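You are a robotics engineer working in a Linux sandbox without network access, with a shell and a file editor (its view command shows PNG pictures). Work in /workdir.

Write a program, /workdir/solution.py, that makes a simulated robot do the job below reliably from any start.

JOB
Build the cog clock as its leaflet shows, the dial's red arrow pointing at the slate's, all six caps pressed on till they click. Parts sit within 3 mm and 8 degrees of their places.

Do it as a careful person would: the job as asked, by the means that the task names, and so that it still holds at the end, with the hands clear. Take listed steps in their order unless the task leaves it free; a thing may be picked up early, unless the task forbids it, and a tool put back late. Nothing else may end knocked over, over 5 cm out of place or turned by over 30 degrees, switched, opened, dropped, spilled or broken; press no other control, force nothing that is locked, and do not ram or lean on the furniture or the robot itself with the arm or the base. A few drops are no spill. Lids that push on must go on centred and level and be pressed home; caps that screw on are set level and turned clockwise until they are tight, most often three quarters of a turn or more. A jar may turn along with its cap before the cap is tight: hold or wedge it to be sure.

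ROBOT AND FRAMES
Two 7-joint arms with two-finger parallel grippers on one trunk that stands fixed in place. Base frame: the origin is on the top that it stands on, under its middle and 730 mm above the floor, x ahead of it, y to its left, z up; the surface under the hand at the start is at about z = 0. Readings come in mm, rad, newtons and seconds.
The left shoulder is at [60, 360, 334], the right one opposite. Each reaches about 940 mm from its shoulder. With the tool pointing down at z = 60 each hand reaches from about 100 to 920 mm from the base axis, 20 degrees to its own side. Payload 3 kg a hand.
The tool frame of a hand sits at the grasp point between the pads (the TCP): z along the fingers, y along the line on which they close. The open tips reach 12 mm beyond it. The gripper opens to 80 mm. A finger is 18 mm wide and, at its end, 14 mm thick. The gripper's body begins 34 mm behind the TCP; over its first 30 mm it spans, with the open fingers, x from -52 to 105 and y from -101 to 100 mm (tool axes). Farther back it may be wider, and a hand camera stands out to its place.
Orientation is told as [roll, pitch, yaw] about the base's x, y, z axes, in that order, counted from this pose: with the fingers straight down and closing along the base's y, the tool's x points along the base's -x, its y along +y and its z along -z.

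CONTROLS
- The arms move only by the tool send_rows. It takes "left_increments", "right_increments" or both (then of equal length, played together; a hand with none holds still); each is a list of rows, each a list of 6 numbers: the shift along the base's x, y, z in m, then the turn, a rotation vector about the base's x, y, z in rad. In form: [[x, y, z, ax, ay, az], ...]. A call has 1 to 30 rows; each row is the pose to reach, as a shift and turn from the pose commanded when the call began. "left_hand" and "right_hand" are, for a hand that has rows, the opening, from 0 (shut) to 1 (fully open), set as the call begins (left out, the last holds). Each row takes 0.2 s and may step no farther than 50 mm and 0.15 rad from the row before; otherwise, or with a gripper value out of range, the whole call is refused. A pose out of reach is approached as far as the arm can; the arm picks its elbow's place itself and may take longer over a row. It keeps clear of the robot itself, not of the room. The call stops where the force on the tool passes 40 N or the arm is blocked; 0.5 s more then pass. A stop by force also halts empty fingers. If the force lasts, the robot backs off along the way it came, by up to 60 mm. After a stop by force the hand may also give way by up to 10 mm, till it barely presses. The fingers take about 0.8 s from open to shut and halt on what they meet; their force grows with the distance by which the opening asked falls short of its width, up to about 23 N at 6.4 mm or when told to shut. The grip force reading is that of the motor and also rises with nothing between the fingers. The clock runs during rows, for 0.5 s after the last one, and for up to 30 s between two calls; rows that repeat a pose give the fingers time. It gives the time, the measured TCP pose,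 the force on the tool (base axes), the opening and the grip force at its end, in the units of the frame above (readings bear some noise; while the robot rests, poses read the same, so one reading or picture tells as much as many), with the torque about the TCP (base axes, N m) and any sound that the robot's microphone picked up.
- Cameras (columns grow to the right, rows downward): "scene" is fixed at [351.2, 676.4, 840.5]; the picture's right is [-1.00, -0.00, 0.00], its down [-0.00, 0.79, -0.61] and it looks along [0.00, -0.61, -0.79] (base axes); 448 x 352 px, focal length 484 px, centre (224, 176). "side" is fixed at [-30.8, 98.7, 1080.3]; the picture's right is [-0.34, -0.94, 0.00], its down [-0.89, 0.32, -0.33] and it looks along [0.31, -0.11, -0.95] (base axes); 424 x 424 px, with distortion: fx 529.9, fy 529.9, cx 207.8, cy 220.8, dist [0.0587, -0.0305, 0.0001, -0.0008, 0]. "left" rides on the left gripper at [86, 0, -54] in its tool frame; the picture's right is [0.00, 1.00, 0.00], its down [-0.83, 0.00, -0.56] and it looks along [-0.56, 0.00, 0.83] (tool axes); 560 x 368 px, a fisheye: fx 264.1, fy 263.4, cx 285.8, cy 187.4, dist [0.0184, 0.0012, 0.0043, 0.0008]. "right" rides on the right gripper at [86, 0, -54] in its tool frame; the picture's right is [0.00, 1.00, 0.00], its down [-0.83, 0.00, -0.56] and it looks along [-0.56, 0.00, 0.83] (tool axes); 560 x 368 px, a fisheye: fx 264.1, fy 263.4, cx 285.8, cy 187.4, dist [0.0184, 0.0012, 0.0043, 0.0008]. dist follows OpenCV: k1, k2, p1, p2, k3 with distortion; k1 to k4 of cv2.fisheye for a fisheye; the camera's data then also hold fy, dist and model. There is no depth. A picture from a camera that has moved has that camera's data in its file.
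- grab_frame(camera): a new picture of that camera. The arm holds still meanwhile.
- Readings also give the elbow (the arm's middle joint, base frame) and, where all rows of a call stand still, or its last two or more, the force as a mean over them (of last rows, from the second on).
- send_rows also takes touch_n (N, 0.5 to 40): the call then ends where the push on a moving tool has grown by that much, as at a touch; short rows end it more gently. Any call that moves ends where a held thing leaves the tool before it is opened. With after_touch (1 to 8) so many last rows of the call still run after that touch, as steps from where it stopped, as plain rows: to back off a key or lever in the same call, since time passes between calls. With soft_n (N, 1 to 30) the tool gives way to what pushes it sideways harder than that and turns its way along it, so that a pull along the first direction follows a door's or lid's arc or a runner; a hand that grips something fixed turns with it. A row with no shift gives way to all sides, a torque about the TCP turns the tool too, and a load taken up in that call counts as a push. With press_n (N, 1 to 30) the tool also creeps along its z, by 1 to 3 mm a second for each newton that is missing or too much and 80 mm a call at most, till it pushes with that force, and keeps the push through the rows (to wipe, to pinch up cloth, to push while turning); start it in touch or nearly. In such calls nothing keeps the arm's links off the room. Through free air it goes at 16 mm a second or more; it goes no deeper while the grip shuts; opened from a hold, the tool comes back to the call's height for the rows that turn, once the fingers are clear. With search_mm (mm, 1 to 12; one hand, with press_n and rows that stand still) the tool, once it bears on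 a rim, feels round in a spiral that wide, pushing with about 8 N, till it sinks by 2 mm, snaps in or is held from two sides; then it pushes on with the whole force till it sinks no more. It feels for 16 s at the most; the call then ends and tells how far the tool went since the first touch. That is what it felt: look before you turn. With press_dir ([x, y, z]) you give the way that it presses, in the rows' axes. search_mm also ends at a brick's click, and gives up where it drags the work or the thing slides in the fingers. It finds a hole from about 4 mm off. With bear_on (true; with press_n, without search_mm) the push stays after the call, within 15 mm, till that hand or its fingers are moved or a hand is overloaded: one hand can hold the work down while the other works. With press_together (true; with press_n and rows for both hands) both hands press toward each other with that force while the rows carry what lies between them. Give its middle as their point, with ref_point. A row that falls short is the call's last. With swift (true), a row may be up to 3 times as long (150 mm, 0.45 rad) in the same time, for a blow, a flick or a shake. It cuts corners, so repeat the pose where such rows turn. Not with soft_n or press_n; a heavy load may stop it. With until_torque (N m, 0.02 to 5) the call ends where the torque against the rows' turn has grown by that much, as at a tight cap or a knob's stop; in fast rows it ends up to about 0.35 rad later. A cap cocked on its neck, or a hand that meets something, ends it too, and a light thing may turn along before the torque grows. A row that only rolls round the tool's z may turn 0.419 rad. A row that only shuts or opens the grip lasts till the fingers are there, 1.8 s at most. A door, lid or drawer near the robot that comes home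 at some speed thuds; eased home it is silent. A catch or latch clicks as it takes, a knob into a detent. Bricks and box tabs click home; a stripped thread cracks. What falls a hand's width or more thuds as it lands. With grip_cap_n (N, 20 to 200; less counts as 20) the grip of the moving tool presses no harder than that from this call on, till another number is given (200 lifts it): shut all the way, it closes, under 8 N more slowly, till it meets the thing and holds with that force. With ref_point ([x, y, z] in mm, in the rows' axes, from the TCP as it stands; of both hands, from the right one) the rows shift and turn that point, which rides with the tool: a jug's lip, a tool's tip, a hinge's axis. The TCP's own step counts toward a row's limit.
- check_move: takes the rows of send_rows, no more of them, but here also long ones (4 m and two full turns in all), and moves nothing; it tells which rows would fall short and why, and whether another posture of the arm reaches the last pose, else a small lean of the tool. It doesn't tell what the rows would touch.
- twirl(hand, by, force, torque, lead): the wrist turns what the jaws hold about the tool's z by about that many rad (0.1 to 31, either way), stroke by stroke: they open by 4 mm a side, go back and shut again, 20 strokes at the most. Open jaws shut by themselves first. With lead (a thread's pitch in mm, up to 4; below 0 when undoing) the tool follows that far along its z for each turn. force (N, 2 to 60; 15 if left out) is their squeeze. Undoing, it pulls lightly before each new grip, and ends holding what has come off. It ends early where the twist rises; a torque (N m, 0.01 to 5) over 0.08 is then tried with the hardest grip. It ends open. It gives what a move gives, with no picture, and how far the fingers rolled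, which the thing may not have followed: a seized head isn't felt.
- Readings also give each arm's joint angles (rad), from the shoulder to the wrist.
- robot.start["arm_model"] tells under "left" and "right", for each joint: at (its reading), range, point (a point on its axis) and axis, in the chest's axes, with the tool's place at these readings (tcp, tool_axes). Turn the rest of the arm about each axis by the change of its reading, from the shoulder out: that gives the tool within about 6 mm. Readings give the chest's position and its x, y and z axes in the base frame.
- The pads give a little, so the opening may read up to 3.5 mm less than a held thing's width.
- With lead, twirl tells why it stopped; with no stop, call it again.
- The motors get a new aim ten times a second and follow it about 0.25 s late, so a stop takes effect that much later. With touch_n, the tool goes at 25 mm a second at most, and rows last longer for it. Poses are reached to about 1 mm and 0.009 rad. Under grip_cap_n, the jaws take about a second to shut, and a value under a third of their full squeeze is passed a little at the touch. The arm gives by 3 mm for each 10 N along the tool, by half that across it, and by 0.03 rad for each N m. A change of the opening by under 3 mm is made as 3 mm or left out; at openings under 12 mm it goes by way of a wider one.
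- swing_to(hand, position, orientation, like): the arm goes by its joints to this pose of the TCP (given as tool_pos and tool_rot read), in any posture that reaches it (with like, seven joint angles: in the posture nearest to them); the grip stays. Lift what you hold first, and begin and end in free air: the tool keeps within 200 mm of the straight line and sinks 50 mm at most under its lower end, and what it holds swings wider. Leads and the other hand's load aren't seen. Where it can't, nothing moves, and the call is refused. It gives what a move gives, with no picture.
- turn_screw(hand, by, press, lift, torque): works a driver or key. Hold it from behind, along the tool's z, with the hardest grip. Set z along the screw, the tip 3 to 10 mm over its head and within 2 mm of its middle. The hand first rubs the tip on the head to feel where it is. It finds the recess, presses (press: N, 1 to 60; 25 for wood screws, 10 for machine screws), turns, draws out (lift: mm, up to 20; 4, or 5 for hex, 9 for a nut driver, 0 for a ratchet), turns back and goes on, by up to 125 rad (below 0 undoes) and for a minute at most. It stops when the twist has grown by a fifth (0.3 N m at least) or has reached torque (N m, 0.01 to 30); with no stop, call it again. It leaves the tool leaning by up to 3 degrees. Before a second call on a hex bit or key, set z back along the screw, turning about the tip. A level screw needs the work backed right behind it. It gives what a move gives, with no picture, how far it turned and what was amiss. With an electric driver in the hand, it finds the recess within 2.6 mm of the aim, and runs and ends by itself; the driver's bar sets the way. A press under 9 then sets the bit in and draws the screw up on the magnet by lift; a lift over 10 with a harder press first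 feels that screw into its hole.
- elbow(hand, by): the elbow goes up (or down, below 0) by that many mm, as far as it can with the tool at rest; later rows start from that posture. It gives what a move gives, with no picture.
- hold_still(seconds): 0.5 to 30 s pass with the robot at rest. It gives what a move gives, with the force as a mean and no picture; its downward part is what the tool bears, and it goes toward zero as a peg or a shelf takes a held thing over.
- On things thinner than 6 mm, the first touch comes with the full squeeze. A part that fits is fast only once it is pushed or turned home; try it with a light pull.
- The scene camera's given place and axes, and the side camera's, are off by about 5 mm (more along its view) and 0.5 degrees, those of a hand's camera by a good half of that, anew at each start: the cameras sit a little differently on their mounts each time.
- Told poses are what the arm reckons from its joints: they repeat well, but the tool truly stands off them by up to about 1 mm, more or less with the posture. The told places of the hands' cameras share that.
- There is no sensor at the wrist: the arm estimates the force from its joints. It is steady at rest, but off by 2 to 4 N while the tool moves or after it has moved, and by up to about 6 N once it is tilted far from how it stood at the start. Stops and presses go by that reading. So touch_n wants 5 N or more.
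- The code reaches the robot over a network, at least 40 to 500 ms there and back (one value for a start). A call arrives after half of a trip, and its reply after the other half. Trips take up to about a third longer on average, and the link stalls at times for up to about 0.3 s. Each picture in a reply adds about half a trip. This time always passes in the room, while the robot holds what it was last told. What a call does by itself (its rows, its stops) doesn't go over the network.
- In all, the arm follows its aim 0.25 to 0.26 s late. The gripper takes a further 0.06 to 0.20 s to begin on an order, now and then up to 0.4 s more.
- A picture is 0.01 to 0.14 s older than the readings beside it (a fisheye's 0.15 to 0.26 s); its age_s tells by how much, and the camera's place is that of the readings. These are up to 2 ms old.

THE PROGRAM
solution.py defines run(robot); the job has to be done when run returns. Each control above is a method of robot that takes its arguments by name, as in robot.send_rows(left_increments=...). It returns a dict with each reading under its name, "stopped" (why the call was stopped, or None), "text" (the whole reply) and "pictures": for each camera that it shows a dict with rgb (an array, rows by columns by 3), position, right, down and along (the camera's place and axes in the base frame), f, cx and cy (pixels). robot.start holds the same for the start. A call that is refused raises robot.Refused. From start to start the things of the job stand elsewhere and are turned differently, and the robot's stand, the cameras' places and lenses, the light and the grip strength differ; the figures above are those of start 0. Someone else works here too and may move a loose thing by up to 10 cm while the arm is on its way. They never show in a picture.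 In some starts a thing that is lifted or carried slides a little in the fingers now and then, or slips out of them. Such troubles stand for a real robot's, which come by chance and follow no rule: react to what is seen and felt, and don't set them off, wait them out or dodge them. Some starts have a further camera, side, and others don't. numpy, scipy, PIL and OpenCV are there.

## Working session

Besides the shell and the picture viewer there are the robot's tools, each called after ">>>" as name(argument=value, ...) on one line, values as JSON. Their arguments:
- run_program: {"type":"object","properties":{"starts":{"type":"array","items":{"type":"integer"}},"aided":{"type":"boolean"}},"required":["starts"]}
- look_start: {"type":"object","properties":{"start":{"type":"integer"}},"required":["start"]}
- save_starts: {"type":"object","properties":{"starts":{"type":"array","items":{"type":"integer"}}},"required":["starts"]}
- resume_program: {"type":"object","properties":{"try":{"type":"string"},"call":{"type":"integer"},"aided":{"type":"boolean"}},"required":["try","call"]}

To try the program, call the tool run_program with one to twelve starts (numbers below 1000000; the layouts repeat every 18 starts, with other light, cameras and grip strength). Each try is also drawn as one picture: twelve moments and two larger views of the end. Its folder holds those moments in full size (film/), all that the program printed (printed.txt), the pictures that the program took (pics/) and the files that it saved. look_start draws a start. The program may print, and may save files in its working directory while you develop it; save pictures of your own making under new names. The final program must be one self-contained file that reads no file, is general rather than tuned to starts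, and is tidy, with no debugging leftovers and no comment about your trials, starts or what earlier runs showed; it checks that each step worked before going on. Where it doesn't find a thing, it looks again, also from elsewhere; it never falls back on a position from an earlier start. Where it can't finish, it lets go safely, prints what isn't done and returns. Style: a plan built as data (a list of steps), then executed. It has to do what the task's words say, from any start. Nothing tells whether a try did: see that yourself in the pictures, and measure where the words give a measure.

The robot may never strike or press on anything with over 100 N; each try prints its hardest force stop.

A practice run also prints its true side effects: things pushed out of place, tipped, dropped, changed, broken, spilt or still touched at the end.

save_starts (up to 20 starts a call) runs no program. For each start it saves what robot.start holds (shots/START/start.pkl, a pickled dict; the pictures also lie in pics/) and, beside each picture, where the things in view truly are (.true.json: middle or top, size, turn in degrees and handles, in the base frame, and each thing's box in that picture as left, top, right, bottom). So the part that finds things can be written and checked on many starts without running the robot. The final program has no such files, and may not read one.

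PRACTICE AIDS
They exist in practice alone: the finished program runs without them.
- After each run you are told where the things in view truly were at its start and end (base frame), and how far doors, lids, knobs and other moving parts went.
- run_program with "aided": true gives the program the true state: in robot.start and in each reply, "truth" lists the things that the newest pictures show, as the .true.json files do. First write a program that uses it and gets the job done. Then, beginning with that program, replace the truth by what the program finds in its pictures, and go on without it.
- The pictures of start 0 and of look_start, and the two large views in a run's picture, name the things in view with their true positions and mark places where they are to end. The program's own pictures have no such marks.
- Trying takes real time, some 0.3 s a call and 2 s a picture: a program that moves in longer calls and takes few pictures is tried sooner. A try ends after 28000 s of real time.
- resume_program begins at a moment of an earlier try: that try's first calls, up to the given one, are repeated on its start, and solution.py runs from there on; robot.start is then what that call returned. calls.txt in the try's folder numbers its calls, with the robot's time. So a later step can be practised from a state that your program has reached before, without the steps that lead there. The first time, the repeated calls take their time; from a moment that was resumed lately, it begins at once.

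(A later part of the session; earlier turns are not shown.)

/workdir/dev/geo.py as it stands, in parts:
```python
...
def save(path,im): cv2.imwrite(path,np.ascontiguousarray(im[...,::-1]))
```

View /workdir/runs/083_start1648/film.png

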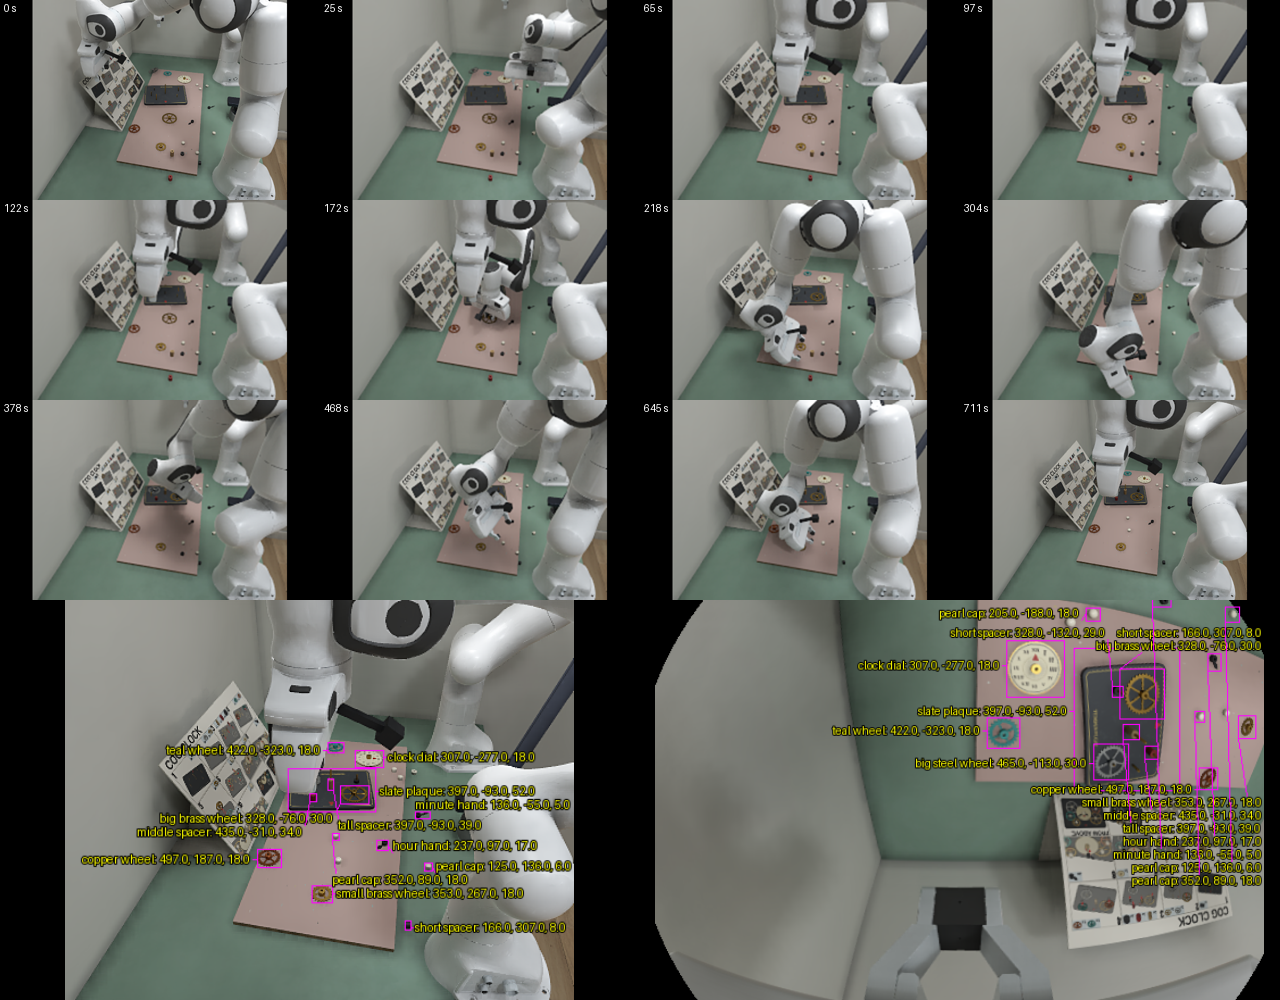

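```bash
cd /workdir && cat > dev/t_end.py <<'EOF'
import sys,glob,json,numpy as np,cv2
from PIL import Image
run=sys.argv[1]; tiles=[]
for d in sorted(glob.glob(f'/workdir/runs/{run}_start*')):
    P=sorted(glob.glob(d+'/pics/*.png'),key=lambda f:int(f.split('/')[-1].split('_')[0]))
    im=np.array(Image.open(P[-1]).convert('RGB'))[20:340,90:480]
    im=np.ascontiguousarray(im); cv2.putText(im,d[-4:],(4,18),0,0.6,(255,255,0),2); tiles.append(im)
while len(tiles)%4: tiles.append(tiles[0]*0)
Image.fromarray(np.vstack([np.hstack(tiles[i:i+4]) for i in range(0,len(tiles),4)])).save('/workdir/view/a.png')
EOF
python dev/t_end.py 083; cat dev/src/60_room.py dev/src/65_grasps.py
```

```text
# ---------------------------------------------------------------- keeping clear

ALOFT = 160.0
OPENING = 27
SLACK = 0.02
GATES = {side: Pose([410, 200 * sign, 230], TOOL_DOWN) for side, sign in SIDES.items()}
PARKED = {side: Pose([340, 390 * sign, 430], TOOL_DOWN) for side, sign in SIDES.items()}


def hand_boxes(opening, berth=0.0):
    """The fingers and the body of the hand, the body widened by the berth."""
    return np.array(finger_boxes(opening) + [(low - berth * (X + Y), high + berth * (X + Y)) for low, high in BODY_BOXES])


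def boxes_gaps(boxes, points):
    """How far each point lies outside all of the boxes."""
    beyond = np.maximum(boxes[:, 0] - points[:, None], points[:, None] - boxes[:, 1])
    return (np.linalg.norm(np.maximum(beyond, 0), axis=-1) + np.minimum(beyond.max(axis=-1), 0)).min(axis=1)


def box_points(boxes, spacing):
    """Points along the edges of boxes."""
    points = []
    for low, high in boxes:
        lattice = np.array(list(product(*(np.linspace(a, b, int((b - a) / spacing) + 2) for a, b in zip(low, high)))))
        points.append(lattice[((lattice == low) | (lattice == high)).sum(axis=1) >= 2])
    return np.vstack(points)


@cache
def hand_points(opening):
    return box_points(hand_boxes(opening), 45)


def placed(poses, points):
    """The points as each of the poses carries them."""
    return np.einsum("nij,kj->nki", [pose.rot for pose in poses], points) + np.array([pose.pos for pose in poses])[:, None]


def solids_gap(solids, points):
    return np.min([solid.distance(pose.inv @ points) for solid, pose in solids], axis=0)


def outline_points(pose, half):
    corners = np.c_[half * [[1, 1], [-1, 1], [-1, -1], [1, -1]], [0] * 4]
    sides = zip(corners, np.roll(corners, 1, axis=0))
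    return pose @ np.vstack([np.linspace(a, b, int(np.linalg.norm(b - a) / 6)) for a, b in sides])


class Room:
    """What a hand has to keep clear of: the ground, walls and leaflet, and things as points with margins."""

    def __init__(self, scene, aim=None, ignored=None):
        self.ground, self.pins_near = scene.ground, scene.pins_near
        face = np.array([-np.sin(np.radians(LEAFLET_LEAN)), 0, np.cos(np.radians(LEAFLET_LEAN))])
        low, high = scene.leaflet_span
        leaflet = Solid([face, Z, -Y, Y], [6 * face, LEAFLET_TOP * Z, (low - 10) * Y, (high + 10) * Y])
        walls = [Solid([Y], [scene.table_low[1] * Y]), Solid([-X], [scene.table_high[0] * X])]
        self.solids = [(leaflet, scene.leaflet)] + [(wall, scene.board) for wall in walls]
        pins = np.vstack([np.linspace([x, y, 0], [x, y, height], height // 4) for x, y, height in PINS.values()])
        clouds = [(outline_points(scene.board, scene.board_half + 1), 0), (outline_points(scene.slate, SLATE_HALF + 1), 0),
                  (scene.slate @ (pins - 2.5 * Z), 2.5), *((part.hull, 0) for part in scene.built),
                  *((thing.hull, 0 if thing is aim else 1.5) for thing in scene.loose if thing is not ignored)]
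        self.points = np.vstack([points for points, _ in clouds])
        self.margins = np.concatenate([[margin] * len(points) for points, margin in clouds])

    def floor_gaps(self, poses, points):
        """For each pose: how far the points that it carries stay above the ground."""
        points = placed(poses, points)
        return (points[..., 2] - self.ground(points, 1.5)).min(axis=1)

    def depth_gaps(self, poses, part):
        """For each pose: how far the hand stays above the ground and, if the part is on a pin, above the hub under it."""
        lowest = placed(poses, hand_points(OPENING))[..., 2].min(axis=1)
        under = part.hull[:, 2].min() + 1.5 if self.pins_near(part.middle, part.kind.hub) else 0
        return np.minimum(self.floor_gaps(poses, hand_points(OPENING)), lowest - under)

    def wall_gaps(self, poses, balls):
        """For each pose: how far the hand and the arm's balls stay from the walls and the leaflet; fingers may come nearer."""
        hand = (solids_gap(self.solids, placed(poses, hand_points(80))) + 12 * (hand_points(80)[:, 2] > -30)).min(axis=1)
        return np.minimum(hand, (solids_gap(self.solids, balls) - Linkage.RADII).min(axis=1))

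    def arm_gap(self, arm, pose):
        """How far the arm stays from the board and the things, with its hand at the pose."""
        balls = arm.linkage.balls(arm.linkage.solve([pose])[0])[0]
        return np.min(np.minimum(cdist(balls, self.points).min(axis=1), balls[:, 2] - BOARD_TOP) - Linkage.RADII)

    def thing_gap(self, pose, boxes, frame=Pose(), limit=25.0):
        """How far boxes, given in a frame on the tool, stay from the things."""
        points = (pose @ frame).inv @ self.points
        near = np.all((points > boxes[:, 0].min(axis=0) - limit) & (points < boxes[:, 1].max(axis=0) + limit), axis=1)
        return (boxes_gaps(boxes, points[near]) - self.margins[near]).min(initial=limit)

    def gap(self, poses, opening, load=None):
        """How far the hand, and the load in it, stay from the ground and the things in all of these poses."""
        boxes = hand_boxes(opening, 4)
        gaps = [self.floor_gaps(poses, hand_points(opening)).min()] + [self.thing_gap(pose, boxes) for pose in poses]
        if load:
            box = np.array([[load.kind.hull.min(axis=0), load.kind.hull.max(axis=0)]])
            gaps += [self.floor_gaps(poses, load.hull[::5]).min()] + [self.thing_gap(pose, box, load.pose) for pose in poses]
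        return min(gaps)

    def clear_way(self, poses, opening, margin, _arm=None):
        """The poses if the hand keeps the margin in all of them, else None."""
        return poses if all(self.gap([pose], opening) > margin for pose in reversed(poses)) else None

    def can_slide(self, part, shift):
        """Whether a small part can slide so far and come no nearer to a thing or an edge."""
        gaps = cdist(np.linspace(part.middle, part.middle + shift, 21)[:, :2], self.points[:, :2]).min(axis=1)
        return gaps.min() >= min(gaps[0] - 0.5, part.kind.hub + 6)

    def space_at(self, point):
        """A measure of how well a hand gets at a part there: by its distance from things and edges, and from what is tall."""
        near, tall = level_distance(self.points, point).min(), solids_gap(ROBOT_BLOCKERS + self.solids, point)
        return min(near, 28) + np.interp(tall, (0, 50, 150), (-50, 10, 30))

    def passable(self, arm, way):
        """Whether the hand and its load keep well clear of the ground and the things on this way."""
        return self.gap([way[0], *in_steps(way[0], way, 12, 6)], round(arm.opening), arm.load) > 8


def berth_gaps(points):
    """How far points of a hand stay outside the berth that the robot keeps round its pedestals."""
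    kept = np.interp(points[..., 2], (10, 45, 150, 200), (88, 101, 101, 90))
    return np.hypot(points[..., 0] - 60, np.abs(points[..., 1]) - 360) - kept


def body_gaps(arm, poses, postures):
    """For each pose: how much room the hand and the arm have to spare from the post, the pedestals and the other shoulder.

    The post is drawn too large, so a lack counts less there.
    """
    hand, balls = placed(poses, hand_points(OPENING)), arm.linkage.balls(postures)
    points, radii = np.hstack([hand, balls]), np.r_[[0] * hand.shape[1], Linkage.RADII]
    other = arm.linkage.points[0] * [1, -1, 1]
    shoulder = np.linalg.norm(np.maximum(np.abs(points - other) - 70 * Y, 0), axis=2) - 58 - radii - 14
    post = solids_gap(POST, points) - radii - 14
    return np.hstack([shoulder, np.maximum(post, 0.3 * post), berth_gaps(hand), 2 * solids_gap(PEDESTALS, hand) - 14,
                      solids_gap(PEDESTALS, balls[:, 4:]) - Linkage.RADII[4:]]).min(axis=1)


def within_reach(arm, room, postures):
    """Whether the arm, passing these postures, keeps its elbow up and stays off its limits, the robot's body and the walls.

    It may leave a tight place, but not go farther into it.
    """
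    poses, slack, swivel = arm.linkage.poses(postures), arm.linkage.slack(postures), np.abs(postures[:, 2])
    body = body_gaps(arm, poses, postures)
    walls = room.wall_gaps(poses, arm.linkage.balls(postures)) if room else [np.inf]
    return (slack.min() >= np.clip(slack[0] - 0.003, 0, SLACK) and swivel.max() < max(0.9, 1.5 * swivel[0])
            and min(body) > min(5, body[0]) - 2 and min(walls) > min(6, walls[0]) - 2)


def strain(arm, room, poses):
    """For each pose: a cost that grows as the arm nears its limits, a straight wrist, the robot or the walls; infinite past them.

    Reaching round behind the post costs, too.
    """
    postures, slack = arm.linkage.solve(poses)
    body, walls = body_gaps(arm, poses, postures), room.wall_gaps(poses, arm.linkage.balls(postures))
    cost = (np.interp(slack, (0, 0.12, 0.28), (100, 19, 0)) + np.interp(postures[:, 5], (0.2, 0.45), (15, 0))
            + np.interp(body, (-8, 4, 20), (100, 16, 0)) + np.interp(postures[:, 0], (1.5, 1.7), (0, 100))
            + np.maximum(30 - walls, 0))
    return np.where((slack > SLACK) & (body > -8) & (walls > 8), cost, np.inf)


def between(*postures):
    """The postures passed while the joints go evenly from one to the next."""
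    return np.vstack([np.linspace(a, b, int(np.abs(b - a).max() / 0.1) + 2) for a, b in zip(postures, postures[1:])])


def crossings(arm, goal):
    """Ways to the goal as the joints would swing: directly, with both ends drawn away from the robot, and by the middle."""
    leave, enter = (pose.shifted(X * max(0, np.interp(pose.pos[1] * SIDES[arm.side], (130, 300), (300, 380)) - pose.pos[0]))
                    for pose in (arm.aim, goal))
    end, first, last, middle = arm.linkage.solve([goal, leave, enter, Pose([400, 100 * SIDES[arm.side], 220], TOOL_DOWN)])[0]
    first[6] = arm.posture[6] + wrap(first[6] - arm.posture[6], 2 * np.pi)
    middle[6] = (first[6] + last[6]) / 2
    routes = [(arm.aim, [arm.posture, end], goal), (leave, [first, last], enter), (leave, [first, middle, last], enter)]
    for start, via, finish in routes:
        yield [arm.aim, *in_steps(arm.aim, [start, *arm.linkage.poses(between(*via))[1:-1], finish, goal], 50, 10)]


def low_ways(arm, room, goal, then):
    """Free ways to the goal and on, each as low as it can be: up to some height, by a ramp or straight, across, and down."""
    for across, (rise, slope) in product(crossings(arm, goal), ((15, 0.5), (15, 100), (0, 0.3))):
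        run = np.cumsum([0] + [level_distance(a.pos, b.pos) for a, b in zip(across, across[1:])])
        line = np.linspace(arm.aim.pos[2], goal.pos[2], len(across))
        ceiling = np.minimum(line[0] + rise + slope * (run + 3), line[-1] + 15 + max(slope, 0.5) * (run[-1] - run + 3))
        for floor in [0] + [height for height in (50, 70, 90, 110, 130, 160, 200, 260) if height > line.min()]:
            way = [Pose([*pose.pos[:2], z], pose.rot) for pose, z in zip(across, np.minimum(np.maximum(line, floor), ceiling))]
            if room is None or room.passable(arm, way):
                if within_reach(arm, room, arm.linkage.track(arm.posture, in_steps(arm.aim, [*way, goal, *then], 40, 10))):
                    yield way
                    break


def ways_up(arm, room, pose, posture):
    """Free ways from the pose and posture up to where the arm can swing to its gate, each with the posture that it ends in.

    Last come those that leave it to the robot to get round its own post, unless the elbow could meet a wall meanwhile.
    """
    climb, roundabout = max(ALOFT - pose.pos[2], 0), []
    tops = [pose.shifted(share * (GATES[arm.side].pos - pose.pos) * (X + Y) + climb * Z) for share in (0, 0.2, 0.4, 0.6, 0.8)]
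    costs, gate = strain(arm, room, tops) + 2 * np.arange(len(tops)), arm.linkage.solve([GATES[arm.side]])[0][0]
    for i, rise in product(np.argsort(costs), (15, 45, ALOFT, 0)):
        start, corner = (pose.shifted(min(height, rise, climb) * Z) for height in (15, ALOFT))
        way = [start, *in_steps(start, [corner, tops[i]], 40, 10)]
        if np.isfinite(costs[i]) and (i or rise == 15):
            postures = arm.linkage.track(posture, way)
            if within_reach(arm, room, postures) and room.passable(arm, way):
                if within_reach(arm, room, between(postures[-1], gate)):
                    yield way, postures[-1]
                else:
                    roundabout.append((way, postures[-1]))
    if solids_gap(room.solids, arm.linkage.points[1]) > Linkage.ELBOW_REACH:
        yield from roundabout
# ---------------------------------------------------------------- ways to hold a part

OFFSETS = (0, -13, 13, -26, 26)
LEANS = (-34, -30, -22, -12, 0, 15, 30, 40, 46, 50, 53, 56)
PITCH_RANGE = (-33, 52)
TOPPLING, FLATTEST = 68, 78
UNSTEADY = 1000


@cache
def hub_places(kind, pitch, sideways):
    """Places between the pads for the middle of the hub, at this pitch of the tool to its axis, as (cost, place).

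    The pads have to reach well past a cap's dome, on which they would wedge.
    """
    line = np.linspace(-kind.core, kind.core, 41) @ tool_rot(0, pitch)
    places = []
    for x, z in product((-8, -6, -3, 0, 3, 6, 8) if sideways else (0,), np.arange(-3.5, 23, 1.5 if sideways else 1)):
        points = line + [x, 0, z]
        covered = (np.abs(points[:, 0]) < 8.5) & (np.abs(points[:, 2] - 3) < 9)
        length = covered.mean() * kind.height
        if length > (6 if kind.family == "cap" else 3.5):
            cost = 2 * max(0, 7 - length) + 0.5 * abs(x) + 0.2 * np.linalg.norm(line[covered].mean(axis=0))
            places.append((cost, np.array([x, 0, z])))
    return sorted(places, key=lambda entry: entry[0])


def approaches(part, pitches, aligned, spacing=15):
    """Spins about the part's axis, and pitches to it, for fingers that close across the hub about level.

    The given pitches count from the part's axis if aligned, else from the vertical.
    """
    down = part.pose.rot.T @ -Z
    for spin in bearing(down) + np.arange(0, 360, spacing):
        x, y, z = turn(Z, -spin) @ down
        if abs(y) < 0.52:
            yield from ((spin, round(pitch + (not aligned) * np.degrees(np.arctan2(-x, -z))), pitch) for pitch in pitches)


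def holds(room, part, spin, pitch, sideways):
    """Tool poses with the hub between the pads that are clear of the ground and of the part's brim, as (cost, pose)."""
    kind, rot = part.kind, part.pose.rot @ tool_rot(spin, pitch)
    places = hub_places(kind, pitch, sideways)
    poses = [looking(part.middle, rot, place) for _, place in places]
    fingers = np.array(finger_boxes(2 * kind.hub) + finger_boxes(OPENING))
    for (cost, _), pose, floor in zip(places, poses, room.depth_gaps(poses, part)):
        if floor > 1 and boxes_gaps(fingers, (pose.inv @ part.pose) @ kind.brim).min(initial=9) > 1.2:
            yield cost + max(0, 2.4 - floor), pose


def steady_holds(room, part, spacing):
    """For each turn of the tool: the holds from which the part can be put down steadily, as nearly upright as may be."""
    for spin, pitch, lean in approaches(part, LEANS, False, spacing):
        choices = [(cost + 0.05 * abs(lean) + set_downs(part.carried(pose.inv))[0][0], pose)
                   for cost, pose in holds(room, part, spin, pitch, sideways=True)]
        yield [choice for choice in choices if choice[0] < UNSTEADY]


def pinches(room, part, spacing):
    """For each turn of the tool: poses from which the fingers shut on a small part anyhow, swinging it round as they may.

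    Leaning the most, they may also nip it with their very tips.
    """
    for yaw, lean in product(range(0, 360, spacing), LEANS):
        places = [*product((0, -3, 3, -6, 6), [0], (6, 8.5, 11))] + [(-6, 0, 15)] * (lean == max(LEANS))
        poses = [looking(part.middle, tool_rot(yaw, lean), place) for place in places]
        cost = 0.05 * abs(lean) + 0.3 * abs(wrap(angle(poses[0].rot[:, 1], part.pose.axis), 90))
        floors = room.depth_gaps(poses, part)
        yield [(cost + 2 * abs(x) + 0.5 * z, pose) for (x, _, z), pose, floor in zip(places, poses, floors) if floor > 1]


def rim_holds(room, part, spacing):
    """For each turn of the tool: holds across the rim of an overturned wheel, best leaning far enough to right it."""
    for yaw, (cost, lean) in product(range(0, 360, spacing), [(0, -34), (5, -30), (100, 0)]):
        poses = [looking(part.pose @ (DISC / 2 * Z), tool_rot(yaw, lean), (0, 0, z)) for z in np.arange(3, 10)]
        floors = room.floor_gaps(poses, hand_points(80))
        yield [(cost + i, pose) for i, (pose, floor) in enumerate(zip(poses, floors)) if floor > 1]


def topples(pose, part):
    """Whether a finger at this pose, sweeping the part along, would meet it so high that it falls over."""
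    return np.ptp(part.hull[:, 2]) > 18 and (pose @ hand_points(0))[:, 2].min() > part.hull[:, 2].min() + 9


def strokes(room, part):
    """Level strokes with the side of the shut fingers that push a small part to where it has more room, as (cost, start, end)."""
    for yaw, side, length in product(range(0, 360, 15), (1, -1), (20, 60)):
        ahead = side * tool_rot(yaw)[:, 1]
        gain = room.space_at(part.middle + length * ahead) - room.space_at(part.middle)
        if gain > 3 and room.can_slide(part, length * ahead):
            behind = part.middle + ahead * (np.min((part.hull - part.middle) @ ahead) - 16)
            for lean in (-30, -15, 0, 25, 45):
                start = looking(behind, tool_rot(yaw, lean), (-9 * np.sin(np.radians(2 * lean)), 0, 12))
                ends = [start, start.shifted((length + 2) * ahead)]
                start, end = (pose.shifted(Z * (0.8 - room.floor_gaps(ends, hand_points(0)).min())) for pose in ends)
                overlap = part.hull[:, 2].max() - (start @ hand_points(0))[:, 2].min()
                if overlap > 1.8:
                    yield 0.1 * length + 0.05 * abs(lean) + max(0, 8 - overlap) - 2 * gain, start, end


def opening_for(part, pose):
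    """How wide the fingers have to be to come down around a rim, or a hub that may lie askew or off their middle."""
    if part.overturned:
        return round(min(2 * part.kind.reach + 11, 80))
    held = part.carried(pose.inv)
    askew = abs(held.pose.axis[1])
    width = 2 * part.kind.hub * np.sqrt(max(0, 1 - askew ** 2)) + part.kind.height * askew + 2 * abs(held.middle[1])
    return round(np.clip(width + 11, OPENING, 80))


def way_in(pose, back=30):
    return [pose.shifted(-distance * pose.axis) for distance in np.linspace(back, 0, 4)]


def grounded(load, pitch):
    """The tool at this pitch, with its load's middle over the origin, as low as it goes on level ground."""
    tool = looking(np.zeros(3), tool_rot(0, pitch), load.middle)
    return tool.shifted(Z * max(-(tool @ load.hull)[:, 2].min(), 1.5 - (tool @ hand_points(OPENING))[:, 2].min()))


def set_downs(load):
    """Ways to put a load down on level ground at the origin, as (cost, tool pose), the best first: upright, if it can be.

    An overturned wheel is stood on its rim, leaning so that it topples onto its foot.
    """
    kind, ways = load.kind, []
    pitch = np.degrees(np.arctan2(load.pose.axis[0], -load.pose.axis[2]))
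    if kind in DISCS and 100 < pitch < 155:
        ways.append((0, grounded(load, min(pitch - TOPPLING, FLATTEST))))
    tipping = np.degrees(np.arctan2(kind.hub, kind.height / 2))
    for rest, cost in (0, 0), (90, 60), (-90, 60), (180, 0 if kind.family == "spacer" else 120):
        lying, wanted = abs(rest) == 90, wrap(pitch + rest)
        lean, tool = abs(wanted - np.clip(wanted, *PITCH_RANGE)), grounded(load, np.clip(wanted, *PITCH_RANGE))
        fall = (tool @ load.middle)[2] - (kind.hub if lying else kind.height / 2)
        steady = lean < 0.65 * (90 - tipping if lying else tipping) and fall < 5
        ways.append((cost + 0.4 * lean + 3 * fall + UNSTEADY * (not steady), tool))
    return sorted(ways, key=lambda way: way[0])
```

View /workdir/view/a.png

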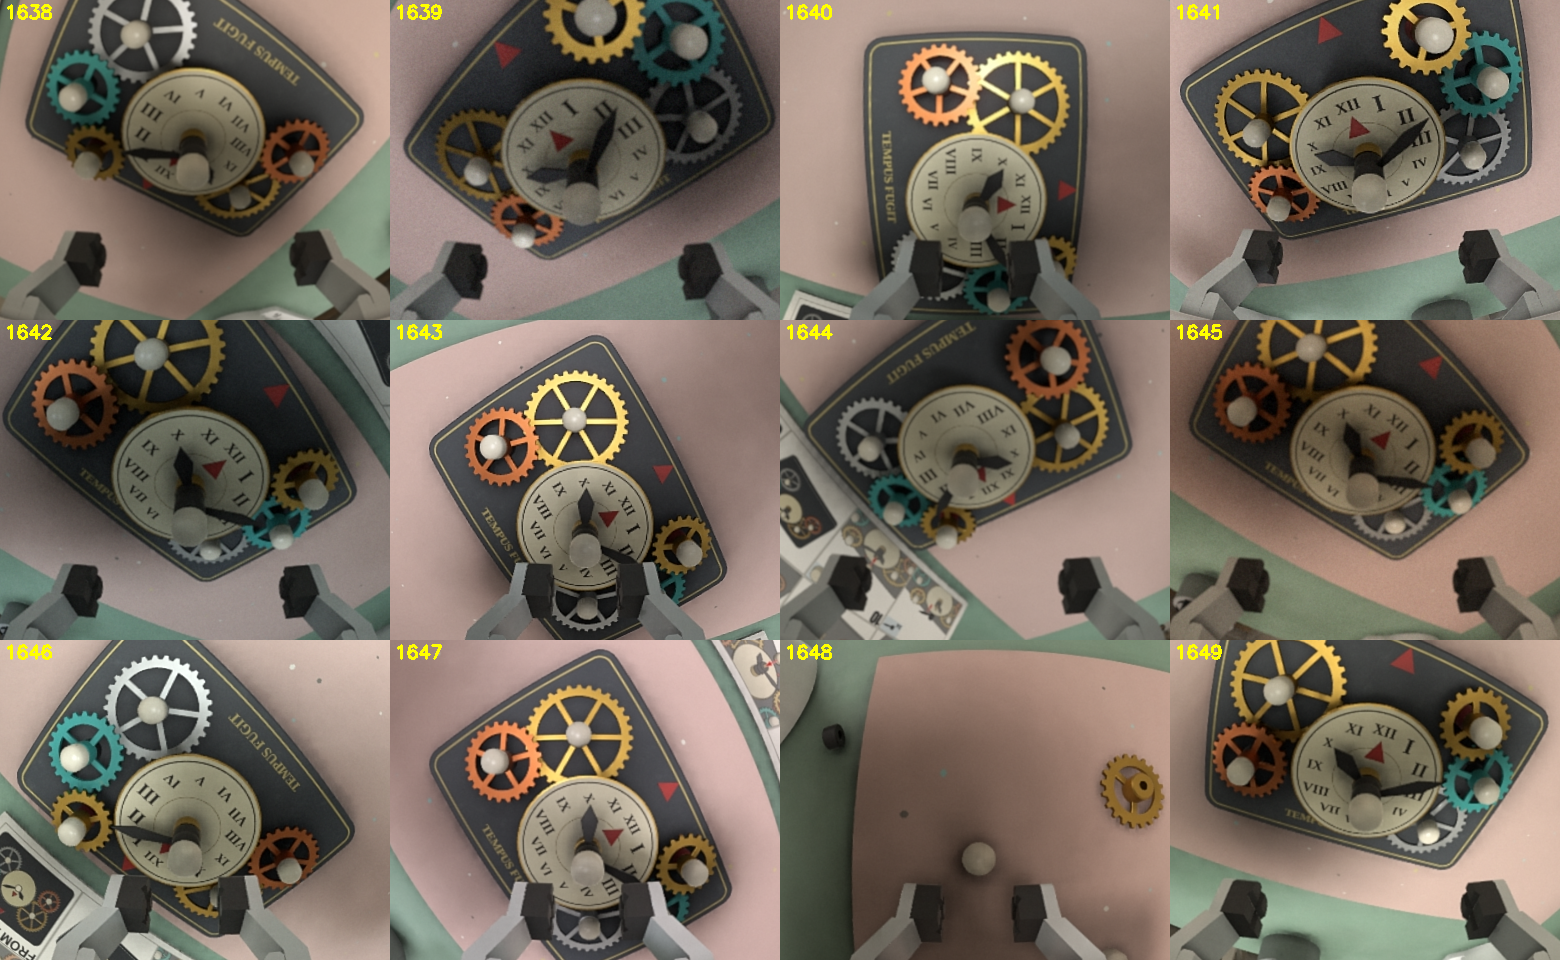

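```bash
cd /workdir && ls runs/083_start1648/pics/*.png | sed 's/.*\///' | sort -n | tr '\n' ' '; echo; sed -n 340,402p runs/083_start1648/calls.txt | awk '{printf "%s:%s:%s ",$1,$2,substr($4,1,5)}'; echo; cat dev/t_push.py; cat dev/t_opts.py | head -50; sed -n 1,60p dev/src/40_linkage.py
```

```text
000_left.png 000_right.png 000_scene.png 000_side.png 010_left.png 013_left.png 017_left.png 021_left.png 030_right.png 033_right.png 037_right.png 041_right.png 044_right.png 052_right.png 060_right.png 072_right.png 085_right.png 094_right.png 097_right.png 107_right.png 115_right.png 121_right.png 132_right.png 141_right.png 144_right.png 158_left.png 161_left.png 166_left.png 177_left.png 185_left.png 188_left.png 197_left.png 205_left.png 214_left.png 224_left.png 232_left.png 235_left.png 244_left.png 247_left.png 255_left.png 262_left.png 270_left.png 277_left.png 291_right.png 302_right.png 308_right.png 311_right.png 315_right.png 328_left.png 335_left.png 365_left.png 372_left.png 390_left.png 398_left.png 403_left.png 435_left.png 442_left.png 447_left.png 
340:564.8:check 341:566.8:swing 342:567.2:check 343:569.2:send_ 344:571.1:send_ 345:571.6:grab_ 346:572.5:check 347:574.5:send_ 348:576.5:swing 349:576.9:check 350:578.9:send_ 351:580.6:send_ 352:581.1:grab_ 353:594.1:send_ 354:594.6:check 355:596.0:send_ 356:597.6:send_ 357:598.0:grab_ 358:598.7:check 359:600.0:send_ 360:602.8:send_ 361:604.7:send_ 362:606.5:send_ 363:607.2:check 364:609.6:send_ 365:612.9:send_ 366:615.1:send_ 367:617.0:send_ 368:619.6:check 369:621.6:send_ 370:623.8:swing 371:624.2:check 372:626.5:swing 373:628.6:swing 374:629.1:check 375:629.5:check 376:633.3:check 377:633.7:check 378:634.3:check 379:636.4:swing 380:638.5:swing 381:639.0:check 382:641.0:swing 383:641.5:check 384:643.4:send_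 385:645.3:send_ 386:647.5:send_ 387:648.0:grab_ 388:648.9:check 389:650.8:send_ 390:653.1:swing 391:653.6:check 392:655.5:send_ 393:657.5:send_ 394:657.9:grab_ 395:662.8:send_ 396:663.2:check 397:664.8:send_ 398:666.3:send_ 399:666.8:grab_ 400:667.5:check 401:668.9:send_ 402:671.6:send_ 
from t_reach import *
def best_push(b,part):
    sc=b.scene; room,rest=Room(sc,part),Room(sc,ignored=part); S=list(strokes(rest,part)); out=[]
    for arm in b.arms if S else ():
        arm.aim=GATES[arm.side]; c=strain(arm,room,[s[1] for s in S])+[s[0] for s in S]; n=0
        for i in np.argsort(c):
            if not np.isfinite(c[i]) or n>=2: break
            _,start,end=S[i]; w=[way_in(start)[0],start,end]
            if room.clear_way(way_in(start),0,0.5) and rest.clear_way(in_steps(start,[end],10,90),0,0.5) and np.isfinite(strain(arm,room,[*w,end.shifted(25*Z)])).all() and next(ways_up(arm,room,w[0],arm.linkage.solve(w[:1])[0][0]),None):
                n+=1; out.append(f"{arm.side[0]} c{c[i]:.0f} d{end.pos-start.pos} t{180-start.tilt:.0f}")
    return f"{len(S)} "+' | '.join(out)
if __name__=='__main__':
  for run,s in(('026_start0',0),('026_start10',10)):
    R=[r for r in pickle.load(open(f'/workdir/runs/{run}/rec.pkl','rb')) if r['what']=='examine' and r['found']]
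    for r in R:
        p=Part(KINDS[r['found'][0]],Pose(*r['found'][1]))
        if p.pose.tilt>60 and p.pose.tilt<120:
            b,sc,spots=setup(s); sc.loose=[p]; t=time.time(); print(s,p.kind.name,p.middle,round(p.pose.tilt),100*p.pose.axis,best_push(b,p),round(time.time()-t))
from t_reach import *
from t_why import hard
def show(s,part,alone=True,grips=None):
    b,sc,spots=setup(s); sc.loose=[t for t in spots if np.linalg.norm((t.middle-part.middle)[:2])>18 and not alone]+[part]
    t0=time.time(); room=Room(sc); opts=list(b.grasps_to_shift(part,grips)); text=f"{s} {part.kind.name} {part.middle} tilt {round(part.pose.tilt)} {len(opts)} {time.time()-t0:.0f}s"
    for arm in b.arms if opts else ():
        arm.aim=GATES[arm.side]; ends=[o[1] for o in opts]; c=strain(arm,room,ends)+[o[0] for o in opts]; out=[]; n=0
        for i in np.argsort(c):
            if not np.isfinite(c[i]) or len(out)>=4: break
            w=opts[i][2](arm); n+=1
            if w:
                q,sl=arm.linkage.solve(w[-1:]); g=body_gaps(arm,w[-1:],q); hub=w[-1].inv@part.middle
                out.append(f"c{c[i]:.0f} g{g[0]:.0f} y{bearing(-ends[i].rot[:,0]):.0f} t{180-ends[i].tilt:.0f} h{hub[0]:.0f},{hub[1]:.0f},{hub[2]:.0f} sl{sl[0]:.2f} up{int(next(ways_up(arm,room,w[0],arm.linkage.solve(w[:1])[0][0]),None) is not None)}")
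        text+=f"\n    {arm.side[0]} {np.isfinite(c).sum()} {n} "+' | '.join(out)
    return text
def job(a): p=Part(KINDS[a[1]],Pose(*a[2])); return '\n'.join(show(a[0],p,True,g) for g in (steady_holds,pinches))
if __name__=='__main__':
    from multiprocessing import Pool
    H=[(s,p.kind.name,(p.pose.pos,p.pose.rot)) for s,p in hard() if (s,p.kind.name) in[(9,'hour hand'),(10,'short spacer')]]
    H+=[(9,r['found'][0],r['found'][1]) for r in pickle.load(open('/workdir/runs/025_start9/rec.pkl','rb'))[-1:]]
    for t in Pool(2).imap(job,H): print(t)
# ---------------------------------------------------------------- the arms

SIDES = {"left": 1, "right": -1}
CLICK = "snap"
SHUT = 5.0


class Linkage:
    """The joints of one arm. Methods take a stack of postures, one row of seven angles each."""

    REST = np.array([0, 0.2, 0, 2.3, 0, 0.65, 0])
    RADII = np.array([58, 58, 62, 50, 58, 52, 58, 50])
    ELBOW_REACH = 400.0

    def __init__(self, model, chest):
        self.zero, self.limits = np.array(model["at"]), np.array(model["range"])
        self.points, self.axes = chest @ model["point"], unit(np.array(model["axis"])) @ chest.rot.T
        self.tool = chest @ Pose(model["tcp"], Rotation.from_matrix(np.array(model["tool_axes"]).T).as_matrix())

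    def chain(self, postures):
        """The joints' points and axes, and the tool's position and rotation."""
        rot, shift = np.tile(np.eye(3), (len(postures), 1, 1)), np.zeros((len(postures), 3))
        points, axes = [], []
        for point, axis, change in zip(self.points, self.axes, (postures - self.zero).T):
            points.append(rot @ point + shift)
            axes.append(rot @ axis)
            rot = rot @ Rotation.from_rotvec(np.outer(change, axis)).as_matrix()
            shift = points[-1] - rot @ point
        return np.stack(points, 1), np.stack(axes, 1), rot @ self.tool.pos + shift, rot @ self.tool.rot

    def poses(self, postures):
        return [Pose(*pair) for pair in zip(*self.chain(postures)[2:])]

    def nearer(self, postures, pos, rot, bias):
        """The postures after a step toward the tool's aims, as near to the bias as it can be, and how far off they were."""
        points, axes, tip, now = self.chain(postures)
        error = np.c_[(pos - tip) / 300, Rotation.from_matrix(rot @ now.transpose(0, 2, 1)).as_rotvec()]
        slope = np.concatenate([np.cross(axes, tip[:, None] - points) / 300, axes], 2)
        inverse = slope @ np.linalg.inv(slope.transpose(0, 2, 1) @ slope + 2e-3 * np.eye(6))
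        step = bias + np.einsum("nij,nj->ni", inverse, error - np.einsum("nij,ni->nj", slope, bias))
        return np.clip(postures + np.clip(step, -0.4, 0.4), *self.limits.T), np.linalg.norm(error, axis=1)

    def solve(self, poses):
        """Elbow-up postures for the tool poses, and how far each stays from the joints' limits (below 0: out of reach)."""
        pos, rot = np.array([p.pos for p in poses]), np.array([p.rot for p in poses])
        wrist = pos - 207 * rot[:, :, 2] - self.points[0]
        postures = np.tile(self.REST, (len(poses), 1))
        postures[:, 0] = np.sign(self.axes[0, 2]) * np.arctan2(wrist[:, 1], wrist[:, 0])
        _, axes, _, now = self.chain(postures)
        twist = (Rotation.from_matrix(rot @ now.transpose(0, 2, 1)).as_rotvec() * axes[:, 6]).sum(1)
        middle = self.limits[6].mean()
        postures[:, 6] = middle + wrap(twist - middle, 2 * np.pi)
        for round_ in range(25):
            postures, error = self.nearer(postures, pos, rot, -0.3 * postures * [0, 0, round_ < 18, 0, 0, 0, 0])
        return postures, np.where(error < 0.005, self.slack(postures), -1)

    def track(self, posture, poses):
        """The postures passed as the arm follows rows from a posture: it turns its joints as little as it can."""
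        postures = [posture[None]]
        for pose in poses:
```

```bash
cd /workdir && cat dev/src/50_scene.py
```

```text
# ---------------------------------------------------------------- finding things

LEAFLET_LEAN, LEAFLET_TOP = 63.0, 270.0
POST = [(solid, Pose()) for solid in [Shape().prism(circle(52, 12), 0, 60).solids[0],
                                      Solid.box([-130, -34, 60], [78, 34, 145]), Solid.box([-28, -28, 60], [28, 28, 600])]]
PEDESTALS = [(Shape().prism(outline, 0, top).solids[0], Pose([60, y, 0])) for y in (360, -360) for outline, top in [
    (circle(70, 12), 420), ([(-160, -62), (5, -94), (25, -60), (25, 60), (5, 94), (-160, 62)], 22),
    ([(-150, -58), (0, -70), (0, 70), (-150, 58)], 120)]]
ROBOT_BLOCKERS = POST + PEDESTALS


class Grid:
    """A level raster of cells about a pose."""

    def __init__(self, frame, low, high, cell):
        self.frame, self.cell = frame, cell
        self.xs, self.ys = (np.arange(a, b, cell) for a, b in zip(low, high))
        self.points = frame @ np.dstack([*np.meshgrid(self.xs, self.ys, indexing="ij"), np.zeros((len(self.xs), len(self.ys)))])

    def at_height(self, z):
        return self.points * [1, 1, 0] + np.multiply.outer(z, Z)

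    def near(self, point, radius):
        return level_distance(self.points, point) < radius


def rectified(view, points):
    """The tint and light that a view shows at points, and a weight that grows with its sharpness there."""
    pixels, offset = view.project(points), view.pose.pos - points
    sharpness = np.maximum(2e4 * offset[..., 2] / np.linalg.norm(offset, axis=-1) ** 3, 0)
    seen = (sample(np.float32(view.unhidden()), pixels) > 0.99) & view.in_frame(pixels)
    return sample(np.float32(np.dstack([view.tint, view.light])), pixels), seen * sharpness ** 4


def blend(layers):
    """The weighted mean of layers of values; 0 where none has weight."""
    total = sum(weight for _, weight in layers)[..., None] + 1e-20
    return sum(np.atleast_3d(values) * weight[..., None] for values, weight in layers) / total


def standing_out(colours, usable, step):
    """How each cell differs from those around it. Edges that run along the raster, as the board's do, don't count."""
    known, contrasts = np.where(usable[..., None], colours, np.float32(np.nan)), []
    for axis in (0, 1):
        row = np.sort(np.stack([np.roll(known, k * step, axis) for k in range(-5, 6)], axis=-1))
        middle = np.maximum(np.isfinite(row).sum(axis=-1, keepdims=True) - 1, 0) // 2
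        change = np.nan_to_num(known - np.take_along_axis(row, middle, -1)[..., 0])
        contrasts.append(np.dstack([change[..., :2] / 0.085, change[..., 2] / np.where(change[..., 2] > 0, 0.25, 0.7)]))
    first = np.linalg.norm(contrasts[0], axis=2) < np.linalg.norm(contrasts[1], axis=2)
    return np.clip(np.where(first[..., None], *contrasts), -3, 3)


def rim_match(kind, tint, usable, cell):
    """For each cell of a raster: how well the rim of a wheel or dial around it shows, with none of its colour beyond."""
    size = int(55 / cell)
    r = cell * np.hypot(*np.ogrid[-size:size + 1, -size:size + 1]) - kind.reach
    ring, halo = np.abs(r + 5) < 2, np.abs(r - 5) < 2
    kernel = np.float32(ring / ring.sum() - 0.8 * halo / halo.sum())
    return np.max([cv2.filter2D(np.float32(usable * colour.likeness(tint)), -1, kernel) for colour in kind.faces], axis=0)


def arrow_redness(slate, views):
    """How red the views show the reddest spot about where the arrow of a slate at this pose would be."""
    points = Grid(slate, (-14, 58), (15, 80), 1.0).points
    return cv2.blur(np.float32(blend([rectified(view, points) for view in views])[..., 0]), (5, 5)).max()


def largest(mask):
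    _, labels, stats, _ = cv2.connectedComponentsWithStats(np.uint8(mask))
    return labels == 1 + stats[1:, cv2.CC_STAT_AREA].argmax() if len(stats) > 1 else mask


def rectangle_distance(pose, half, points):
    """How far points lie outside a level rectangle; below 0 inside it."""
    beyond = np.abs((pose.inv @ points)[..., :2]) - half
    return np.linalg.norm(np.maximum(beyond, 0), axis=-1) + np.minimum(beyond.max(axis=-1), 0)


@dataclass(eq=False)
class Spot:
    """Something that has not been seen from close by: the kinds that it may be, the room it takes, and how far off it may lie."""
    kinds: list
    middle: np.ndarray
    hull: np.ndarray
    weight: float
    spread: int = 10


@dataclass(eq=False)
class Part:
    """A part whose kind and pose are known."""
    kind: Kind
    pose: Pose
    weight = 1.0

    @property
    def kinds(self):
        return [self.kind]

    @property
    def middle(self):
        return self.pose @ self.kind.core

    @property
    def hull(self):
        return self.pose @ self.kind.hull

    @property
    def overturned(self):
        """Whether it is a wheel or dial that stands on its hub."""
        return self.kind in DISCS and self.pose.tilt > 90

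    def carried(self, by):
        return Part(self.kind, by @ self.pose)

    def head_up(self):
        """A spacer is alike at both ends, so the upper one counts as its head."""
        flipped = self.kind.family == "spacer" and self.pose.tilt > 90
        return Part(self.kind, self.pose.turned(turn(self.pose.rot[:, 0], 180), self.middle)) if flipped else self


class Scene:
    """What is known of the board, the slate, the surroundings and the parts."""

    def __init__(self, views):
        self.loose, self.seated, self.slate, self.stale = [], [], None, False
        self.find_board(views)
        self.find_surroundings(views)

    @property
    def built(self):
        return [part.carried(self.slate) for part in self.seated]

    def pins_near(self, point, radius):
        """The tops of the pins that stand within the radius of a point, as seen from above."""
        return [top for top in self.slate @ list(PINS.values()) if level_distance(top, point) < radius]

    def ledge(self, top):
        """Where a part would come to rest on the pin that has this top."""
        parts = [*self.built, *(thing for thing in self.loose if isinstance(thing, Part))]
        heights = [part.hull[:, 2].max() for part in parts if level_distance(part.middle, top) < 4]
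        return [*top[:2], max(heights, default=SLATE_TOP)]

    def stack(self, pin):
        """The parts that are seated on a pin, from the bottom up."""
        return [part for part in self.seated if level_distance(part.pose.pos, PINS[pin]) < 1]

    def unseated(self, kinds):
        return [kind for kind in kinds if sum(part.kind is kind for part in self.seated) < kind.count]

    def find_board(self, views):
        grid = Grid(Pose(), (-100, -800), (800, 800), 2.5)
        layers = [rectified(view, grid.at_height(BOARD_TOP)) for view in views]
        share = blend([(np.linalg.norm(colours[..., :2], axis=2) < 0.09, weight) for colours, weight in layers])
        mask = largest(cv2.morphologyEx(np.uint8(share[..., 0] > 0.5), cv2.MORPH_OPEN, np.ones((7, 7))))
        if mask.sum() * grid.cell ** 2 < 5e4:
            raise Trouble("the board is not in sight")
        centre, size, degrees = cv2.minAreaRect(np.float32(grid.points[mask][:, :2]))
        self.board, self.board_half = Pose([*centre, BOARD_TOP], turn(Z, wrap(degrees, 90))), np.sort(size) / 2
        for axis, sign in [(0, -1), (0, 1), (1, -1), (1, 1)] * 2:
            self.fit_board_side(views, axis, sign)
        beside = (self.board_distance(grid.points) > 15) & (self.board_distance(grid.points) < 70)
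        self.table_tint = np.median(blend(layers)[beside & (sum(weight for _, weight in layers) > 0)][:, :2], axis=0)

    def fit_board_side(self, views, axis, sign):
        out, side = sign * np.eye(3)[axis], Shape(6.0)
        middle, along = out * self.board_half[axis], np.eye(3)[1 - axis] * self.board_half[1 - axis]
        side.edge(middle - along, middle + along, Z, out, Shape.SMOOTH)
        ways = freedom([10 * self.board.rot @ out], [2 * Z][axis:])
        moved = self.board.inv @ Fit(side, self.board, views, ways, ROBOT_BLOCKERS).refine(6, 4, 3).pose
        outward = (moved @ middle - middle) @ out
        self.board = self.board @ Pose(out * outward / 2, turn(Z, moved.yaw / 2))
        self.board_half[axis] += outward / 2

    def find_surroundings(self, views):
        """Measures how far the table reaches to each side, and where the leaflet stands behind the board."""
        grid = Grid(self.board, (-520, -760), (420, 760), 3.0)
        table = np.zeros(grid.points.shape[:2], bool)
        for view in views:
            green = (np.linalg.norm(view.tint - self.table_tint, axis=2) < 0.08) & view.unhidden()
            pixels = view.project(grid.at_height(0))
            table |= (sample(np.float32(green), pixels) > 0.9) & view.in_frame(pixels)
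        table = cv2.morphologyEx(np.uint8(table), cv2.MORPH_OPEN, np.ones((3, 3))) > 0
        across = grid.ys[table[np.abs(grid.xs) < self.board_half[0]].mean(axis=0) > 0.3]
        along = grid.xs[table[:, np.abs(grid.ys) < self.board_half[1]].mean(axis=1) > 0.15]
        self.table_low, self.table_high = np.array([along.min(), across.min()]), np.array([along.max(), across.max()])
        behind = grid.xs - self.board_half[0]
        hidden = table[(behind > 75) & (behind < 120)].mean(axis=0) < 0.2
        covered = largest(hidden[None] & (np.abs(grid.ys) < self.board_half[1] + 60))[0]
        feet = (table[:, covered] * np.where(behind < 75, grid.xs, 0)[:, None]).max(axis=0) + grid.cell
        slope, foot = siegelslopes(np.maximum(feet, self.board_half[0]), grid.ys[covered])
        self.leaflet = self.board @ Pose([foot, 0, -BOARD_TOP], turn(Z, -np.degrees(np.arctan(slope))))
        self.leaflet_span = grid.ys[covered].min(), grid.ys[covered].max()

    def board_distance(self, points):
        return rectangle_distance(self.board, self.board_half, points)

    def bare_ground(self, points, margin=0.0):
        """The height of the table, the board or the slate under points."""
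        height = np.where(self.board_distance(points) < margin, BOARD_TOP, 0.0)
        if self.slate is not None:
            height[rectangle_distance(self.slate, SLATE_HALF, points) < margin] = SLATE_TOP
        return height

    def ground(self, points, margin=0.0):
        """The height of the bare ground, or of a seated wheel above it."""
        height = self.bare_ground(points, margin)
        for kind, foot in [(part.kind, self.slate @ part.pose.pos) for part in self.seated if part.kind in DISCS]:
            over = level_distance(points, foot) < kind.reach + margin
            height[over] = np.maximum(height[over], foot[2] + DISC)
        return height

    def expect(self, part, spread=10):
        """Notes and returns the spot where a part should have come to rest: under the place where it was last."""
        drop = Z * (self.ground(part.middle[None])[0] - part.hull[:, 2].min())
        self.loose.append(Spot([part.kind], part.middle + drop, part.hull + drop, 2.0, spread))
        return self.loose[-1]

    def suspect(self, tips):
        """Notes, as spots of no weight, that something unseen may lie under each of the finger tips."""
        self.loose += [Spot(SMALL, tip - 6 * Z, tip - np.outer((0, 6), Z), 0.0, 14) for tip in tips]

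    def blockers(self, places=None):
        """What may hide the edges of a part: the ground, the robot, and the seated parts or those at the given places."""
        found = [(Solid.box([*-self.board_half + 1, -BOARD_TOP], [*self.board_half - 1, -1]), self.board), *ROBOT_BLOCKERS]
        if self.slate is not None:
            found.append((Solid.box([*-SLATE_HALF + 3, -12], [*SLATE_HALF - 3, -1]), self.slate))
        places = self.seated if places is None else places
        return found + [(solid, self.slate @ place.pose) for place in places for solid in place.kind.shape.solids]

    def find_slate(self, views):
        """Finds the slate anywhere on the board. Tells whether it was found."""
        grid = Grid(self.board, -self.board_half - 160, self.board_half + 160, 3.0)
        layers = [rectified(view, grid.at_height(SLATE_TOP)) for view in views]
        bluish = [(np.where((colours[..., 1] > 0.05) & (colours[..., 0] < -0.1), 1, -1), weight) for colours, weight in layers]
        image = np.float32(blend(bluish)[..., 0])
        patch, tries = Grid(Pose(), (-150, -150), (151, 151), grid.cell), []
        for degrees in range(0, 180, 3):
            distance = rectangle_distance(Pose(rot=turn(Z, degrees)), SLATE_HALF, patch.points)
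            score = cv2.filter2D(image, -1, np.float32(-np.sign(distance) * (distance > -25) * (distance < 12)))
            tries.append((score.max(), degrees, grid.at_height(SLATE_TOP).reshape(-1, 3)[score.argmax()]))
        _, degrees, centre = max(tries, key=lambda t: t[0])
        poses = [Pose(centre, self.board.rot @ turn(Z, degrees + half)) for half in (0, 180)]
        merits = [arrow_redness(pose, views) + (self.slate is not None and pose.near(self.slate, 300, 90)) for pose in poses]
        fit = Fit(SLATE, poses[np.argmax(merits)], views, FLAT, play=1).refine(8, 6, 4, 3, 3).judge()
        if fit.share > 0.28:
            self.slate = fit.pose
        return fit.share > 0.28

    def open_ground(self, points):
        """Which points lie on the table or the board, clear of the slate, the leaflet and the robot."""
        local, paper = (self.board.inv @ points)[..., :2], self.leaflet.inv @ points
        clear = np.all((local > self.table_low + 8) & (local < self.table_high - 8), axis=-1)
        beside = np.maximum(self.leaflet_span[0] - paper[..., 1], paper[..., 1] - self.leaflet_span[1])
        clear &= (paper[..., 0] < -3) | (beside > 10 + paper[..., 0])
        clear &= rectangle_distance(self.slate, SLATE_HALF, points) > 3
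        for solid, pose in ROBOT_BLOCKERS:
            clear &= solid.distance(pose.inv @ points) > 2
        return clear

    def spots(self, views, grid):
        """Places in the grid where something lies, each with the kinds of part that it may be."""
        points = grid.at_height(self.ground(grid.points) + 5)
        free, found = self.open_ground(points), []
        layers = [rectified(view, points) for view in views]
        tint = blend(layers)[..., :2]
        for kind in sorted(self.unseated(DISCS), key=lambda kind: -rim_match(kind, tint, free, grid.cell).max()):
            match = rim_match(kind, tint, free, grid.cell)
            centre = points.reshape(-1, 3)[match.argmax()]
            if match.max() > 0.3:
                found.append(Spot([kind], centre, kind.hull + centre - 5 * Z, 1.0))
                free &= ~grid.near(centre, kind.reach + 8)
        step = round(8 / grid.cell)
        contrast = blend([(standing_out(colours, free & (weight > 0), step), weight) for colours, weight in layers])
        strength = np.linalg.norm(contrast, axis=2) * free
        count, labels = cv2.connectedComponents(np.uint8(strength > 0.8))
        for label in range(1, count):
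            blob = labels == label
            if blob.sum() * grid.cell ** 2 > 40 and strength[blob].max() > 1.1:
                core = blob & (strength >= np.median(strength[blob]))
                ruled_out = BLACK if contrast[core][:, 2].mean() > -0.3 else PEARL
                likeness = [kind.colour.likeness(tint[core]).mean() * (kind.colour is not ruled_out) for kind in SMALL]
                if max(likeness) > 0.15:
                    kinds, cells = [kind for kind, like in zip(SMALL, likeness) if like > 0.7 * max(likeness)], points[blob]
                    hull = np.vstack([cells[::2] + Z * (z - 5) for z in np.arange(max(kind.height for kind in kinds), 0, -8)])
                    weight = max(likeness) * min(1, len(cells) * grid.cell ** 2 / 150)
                    found.append(Spot(kinds, points[core].mean(axis=0), hull, weight))
        return found
```

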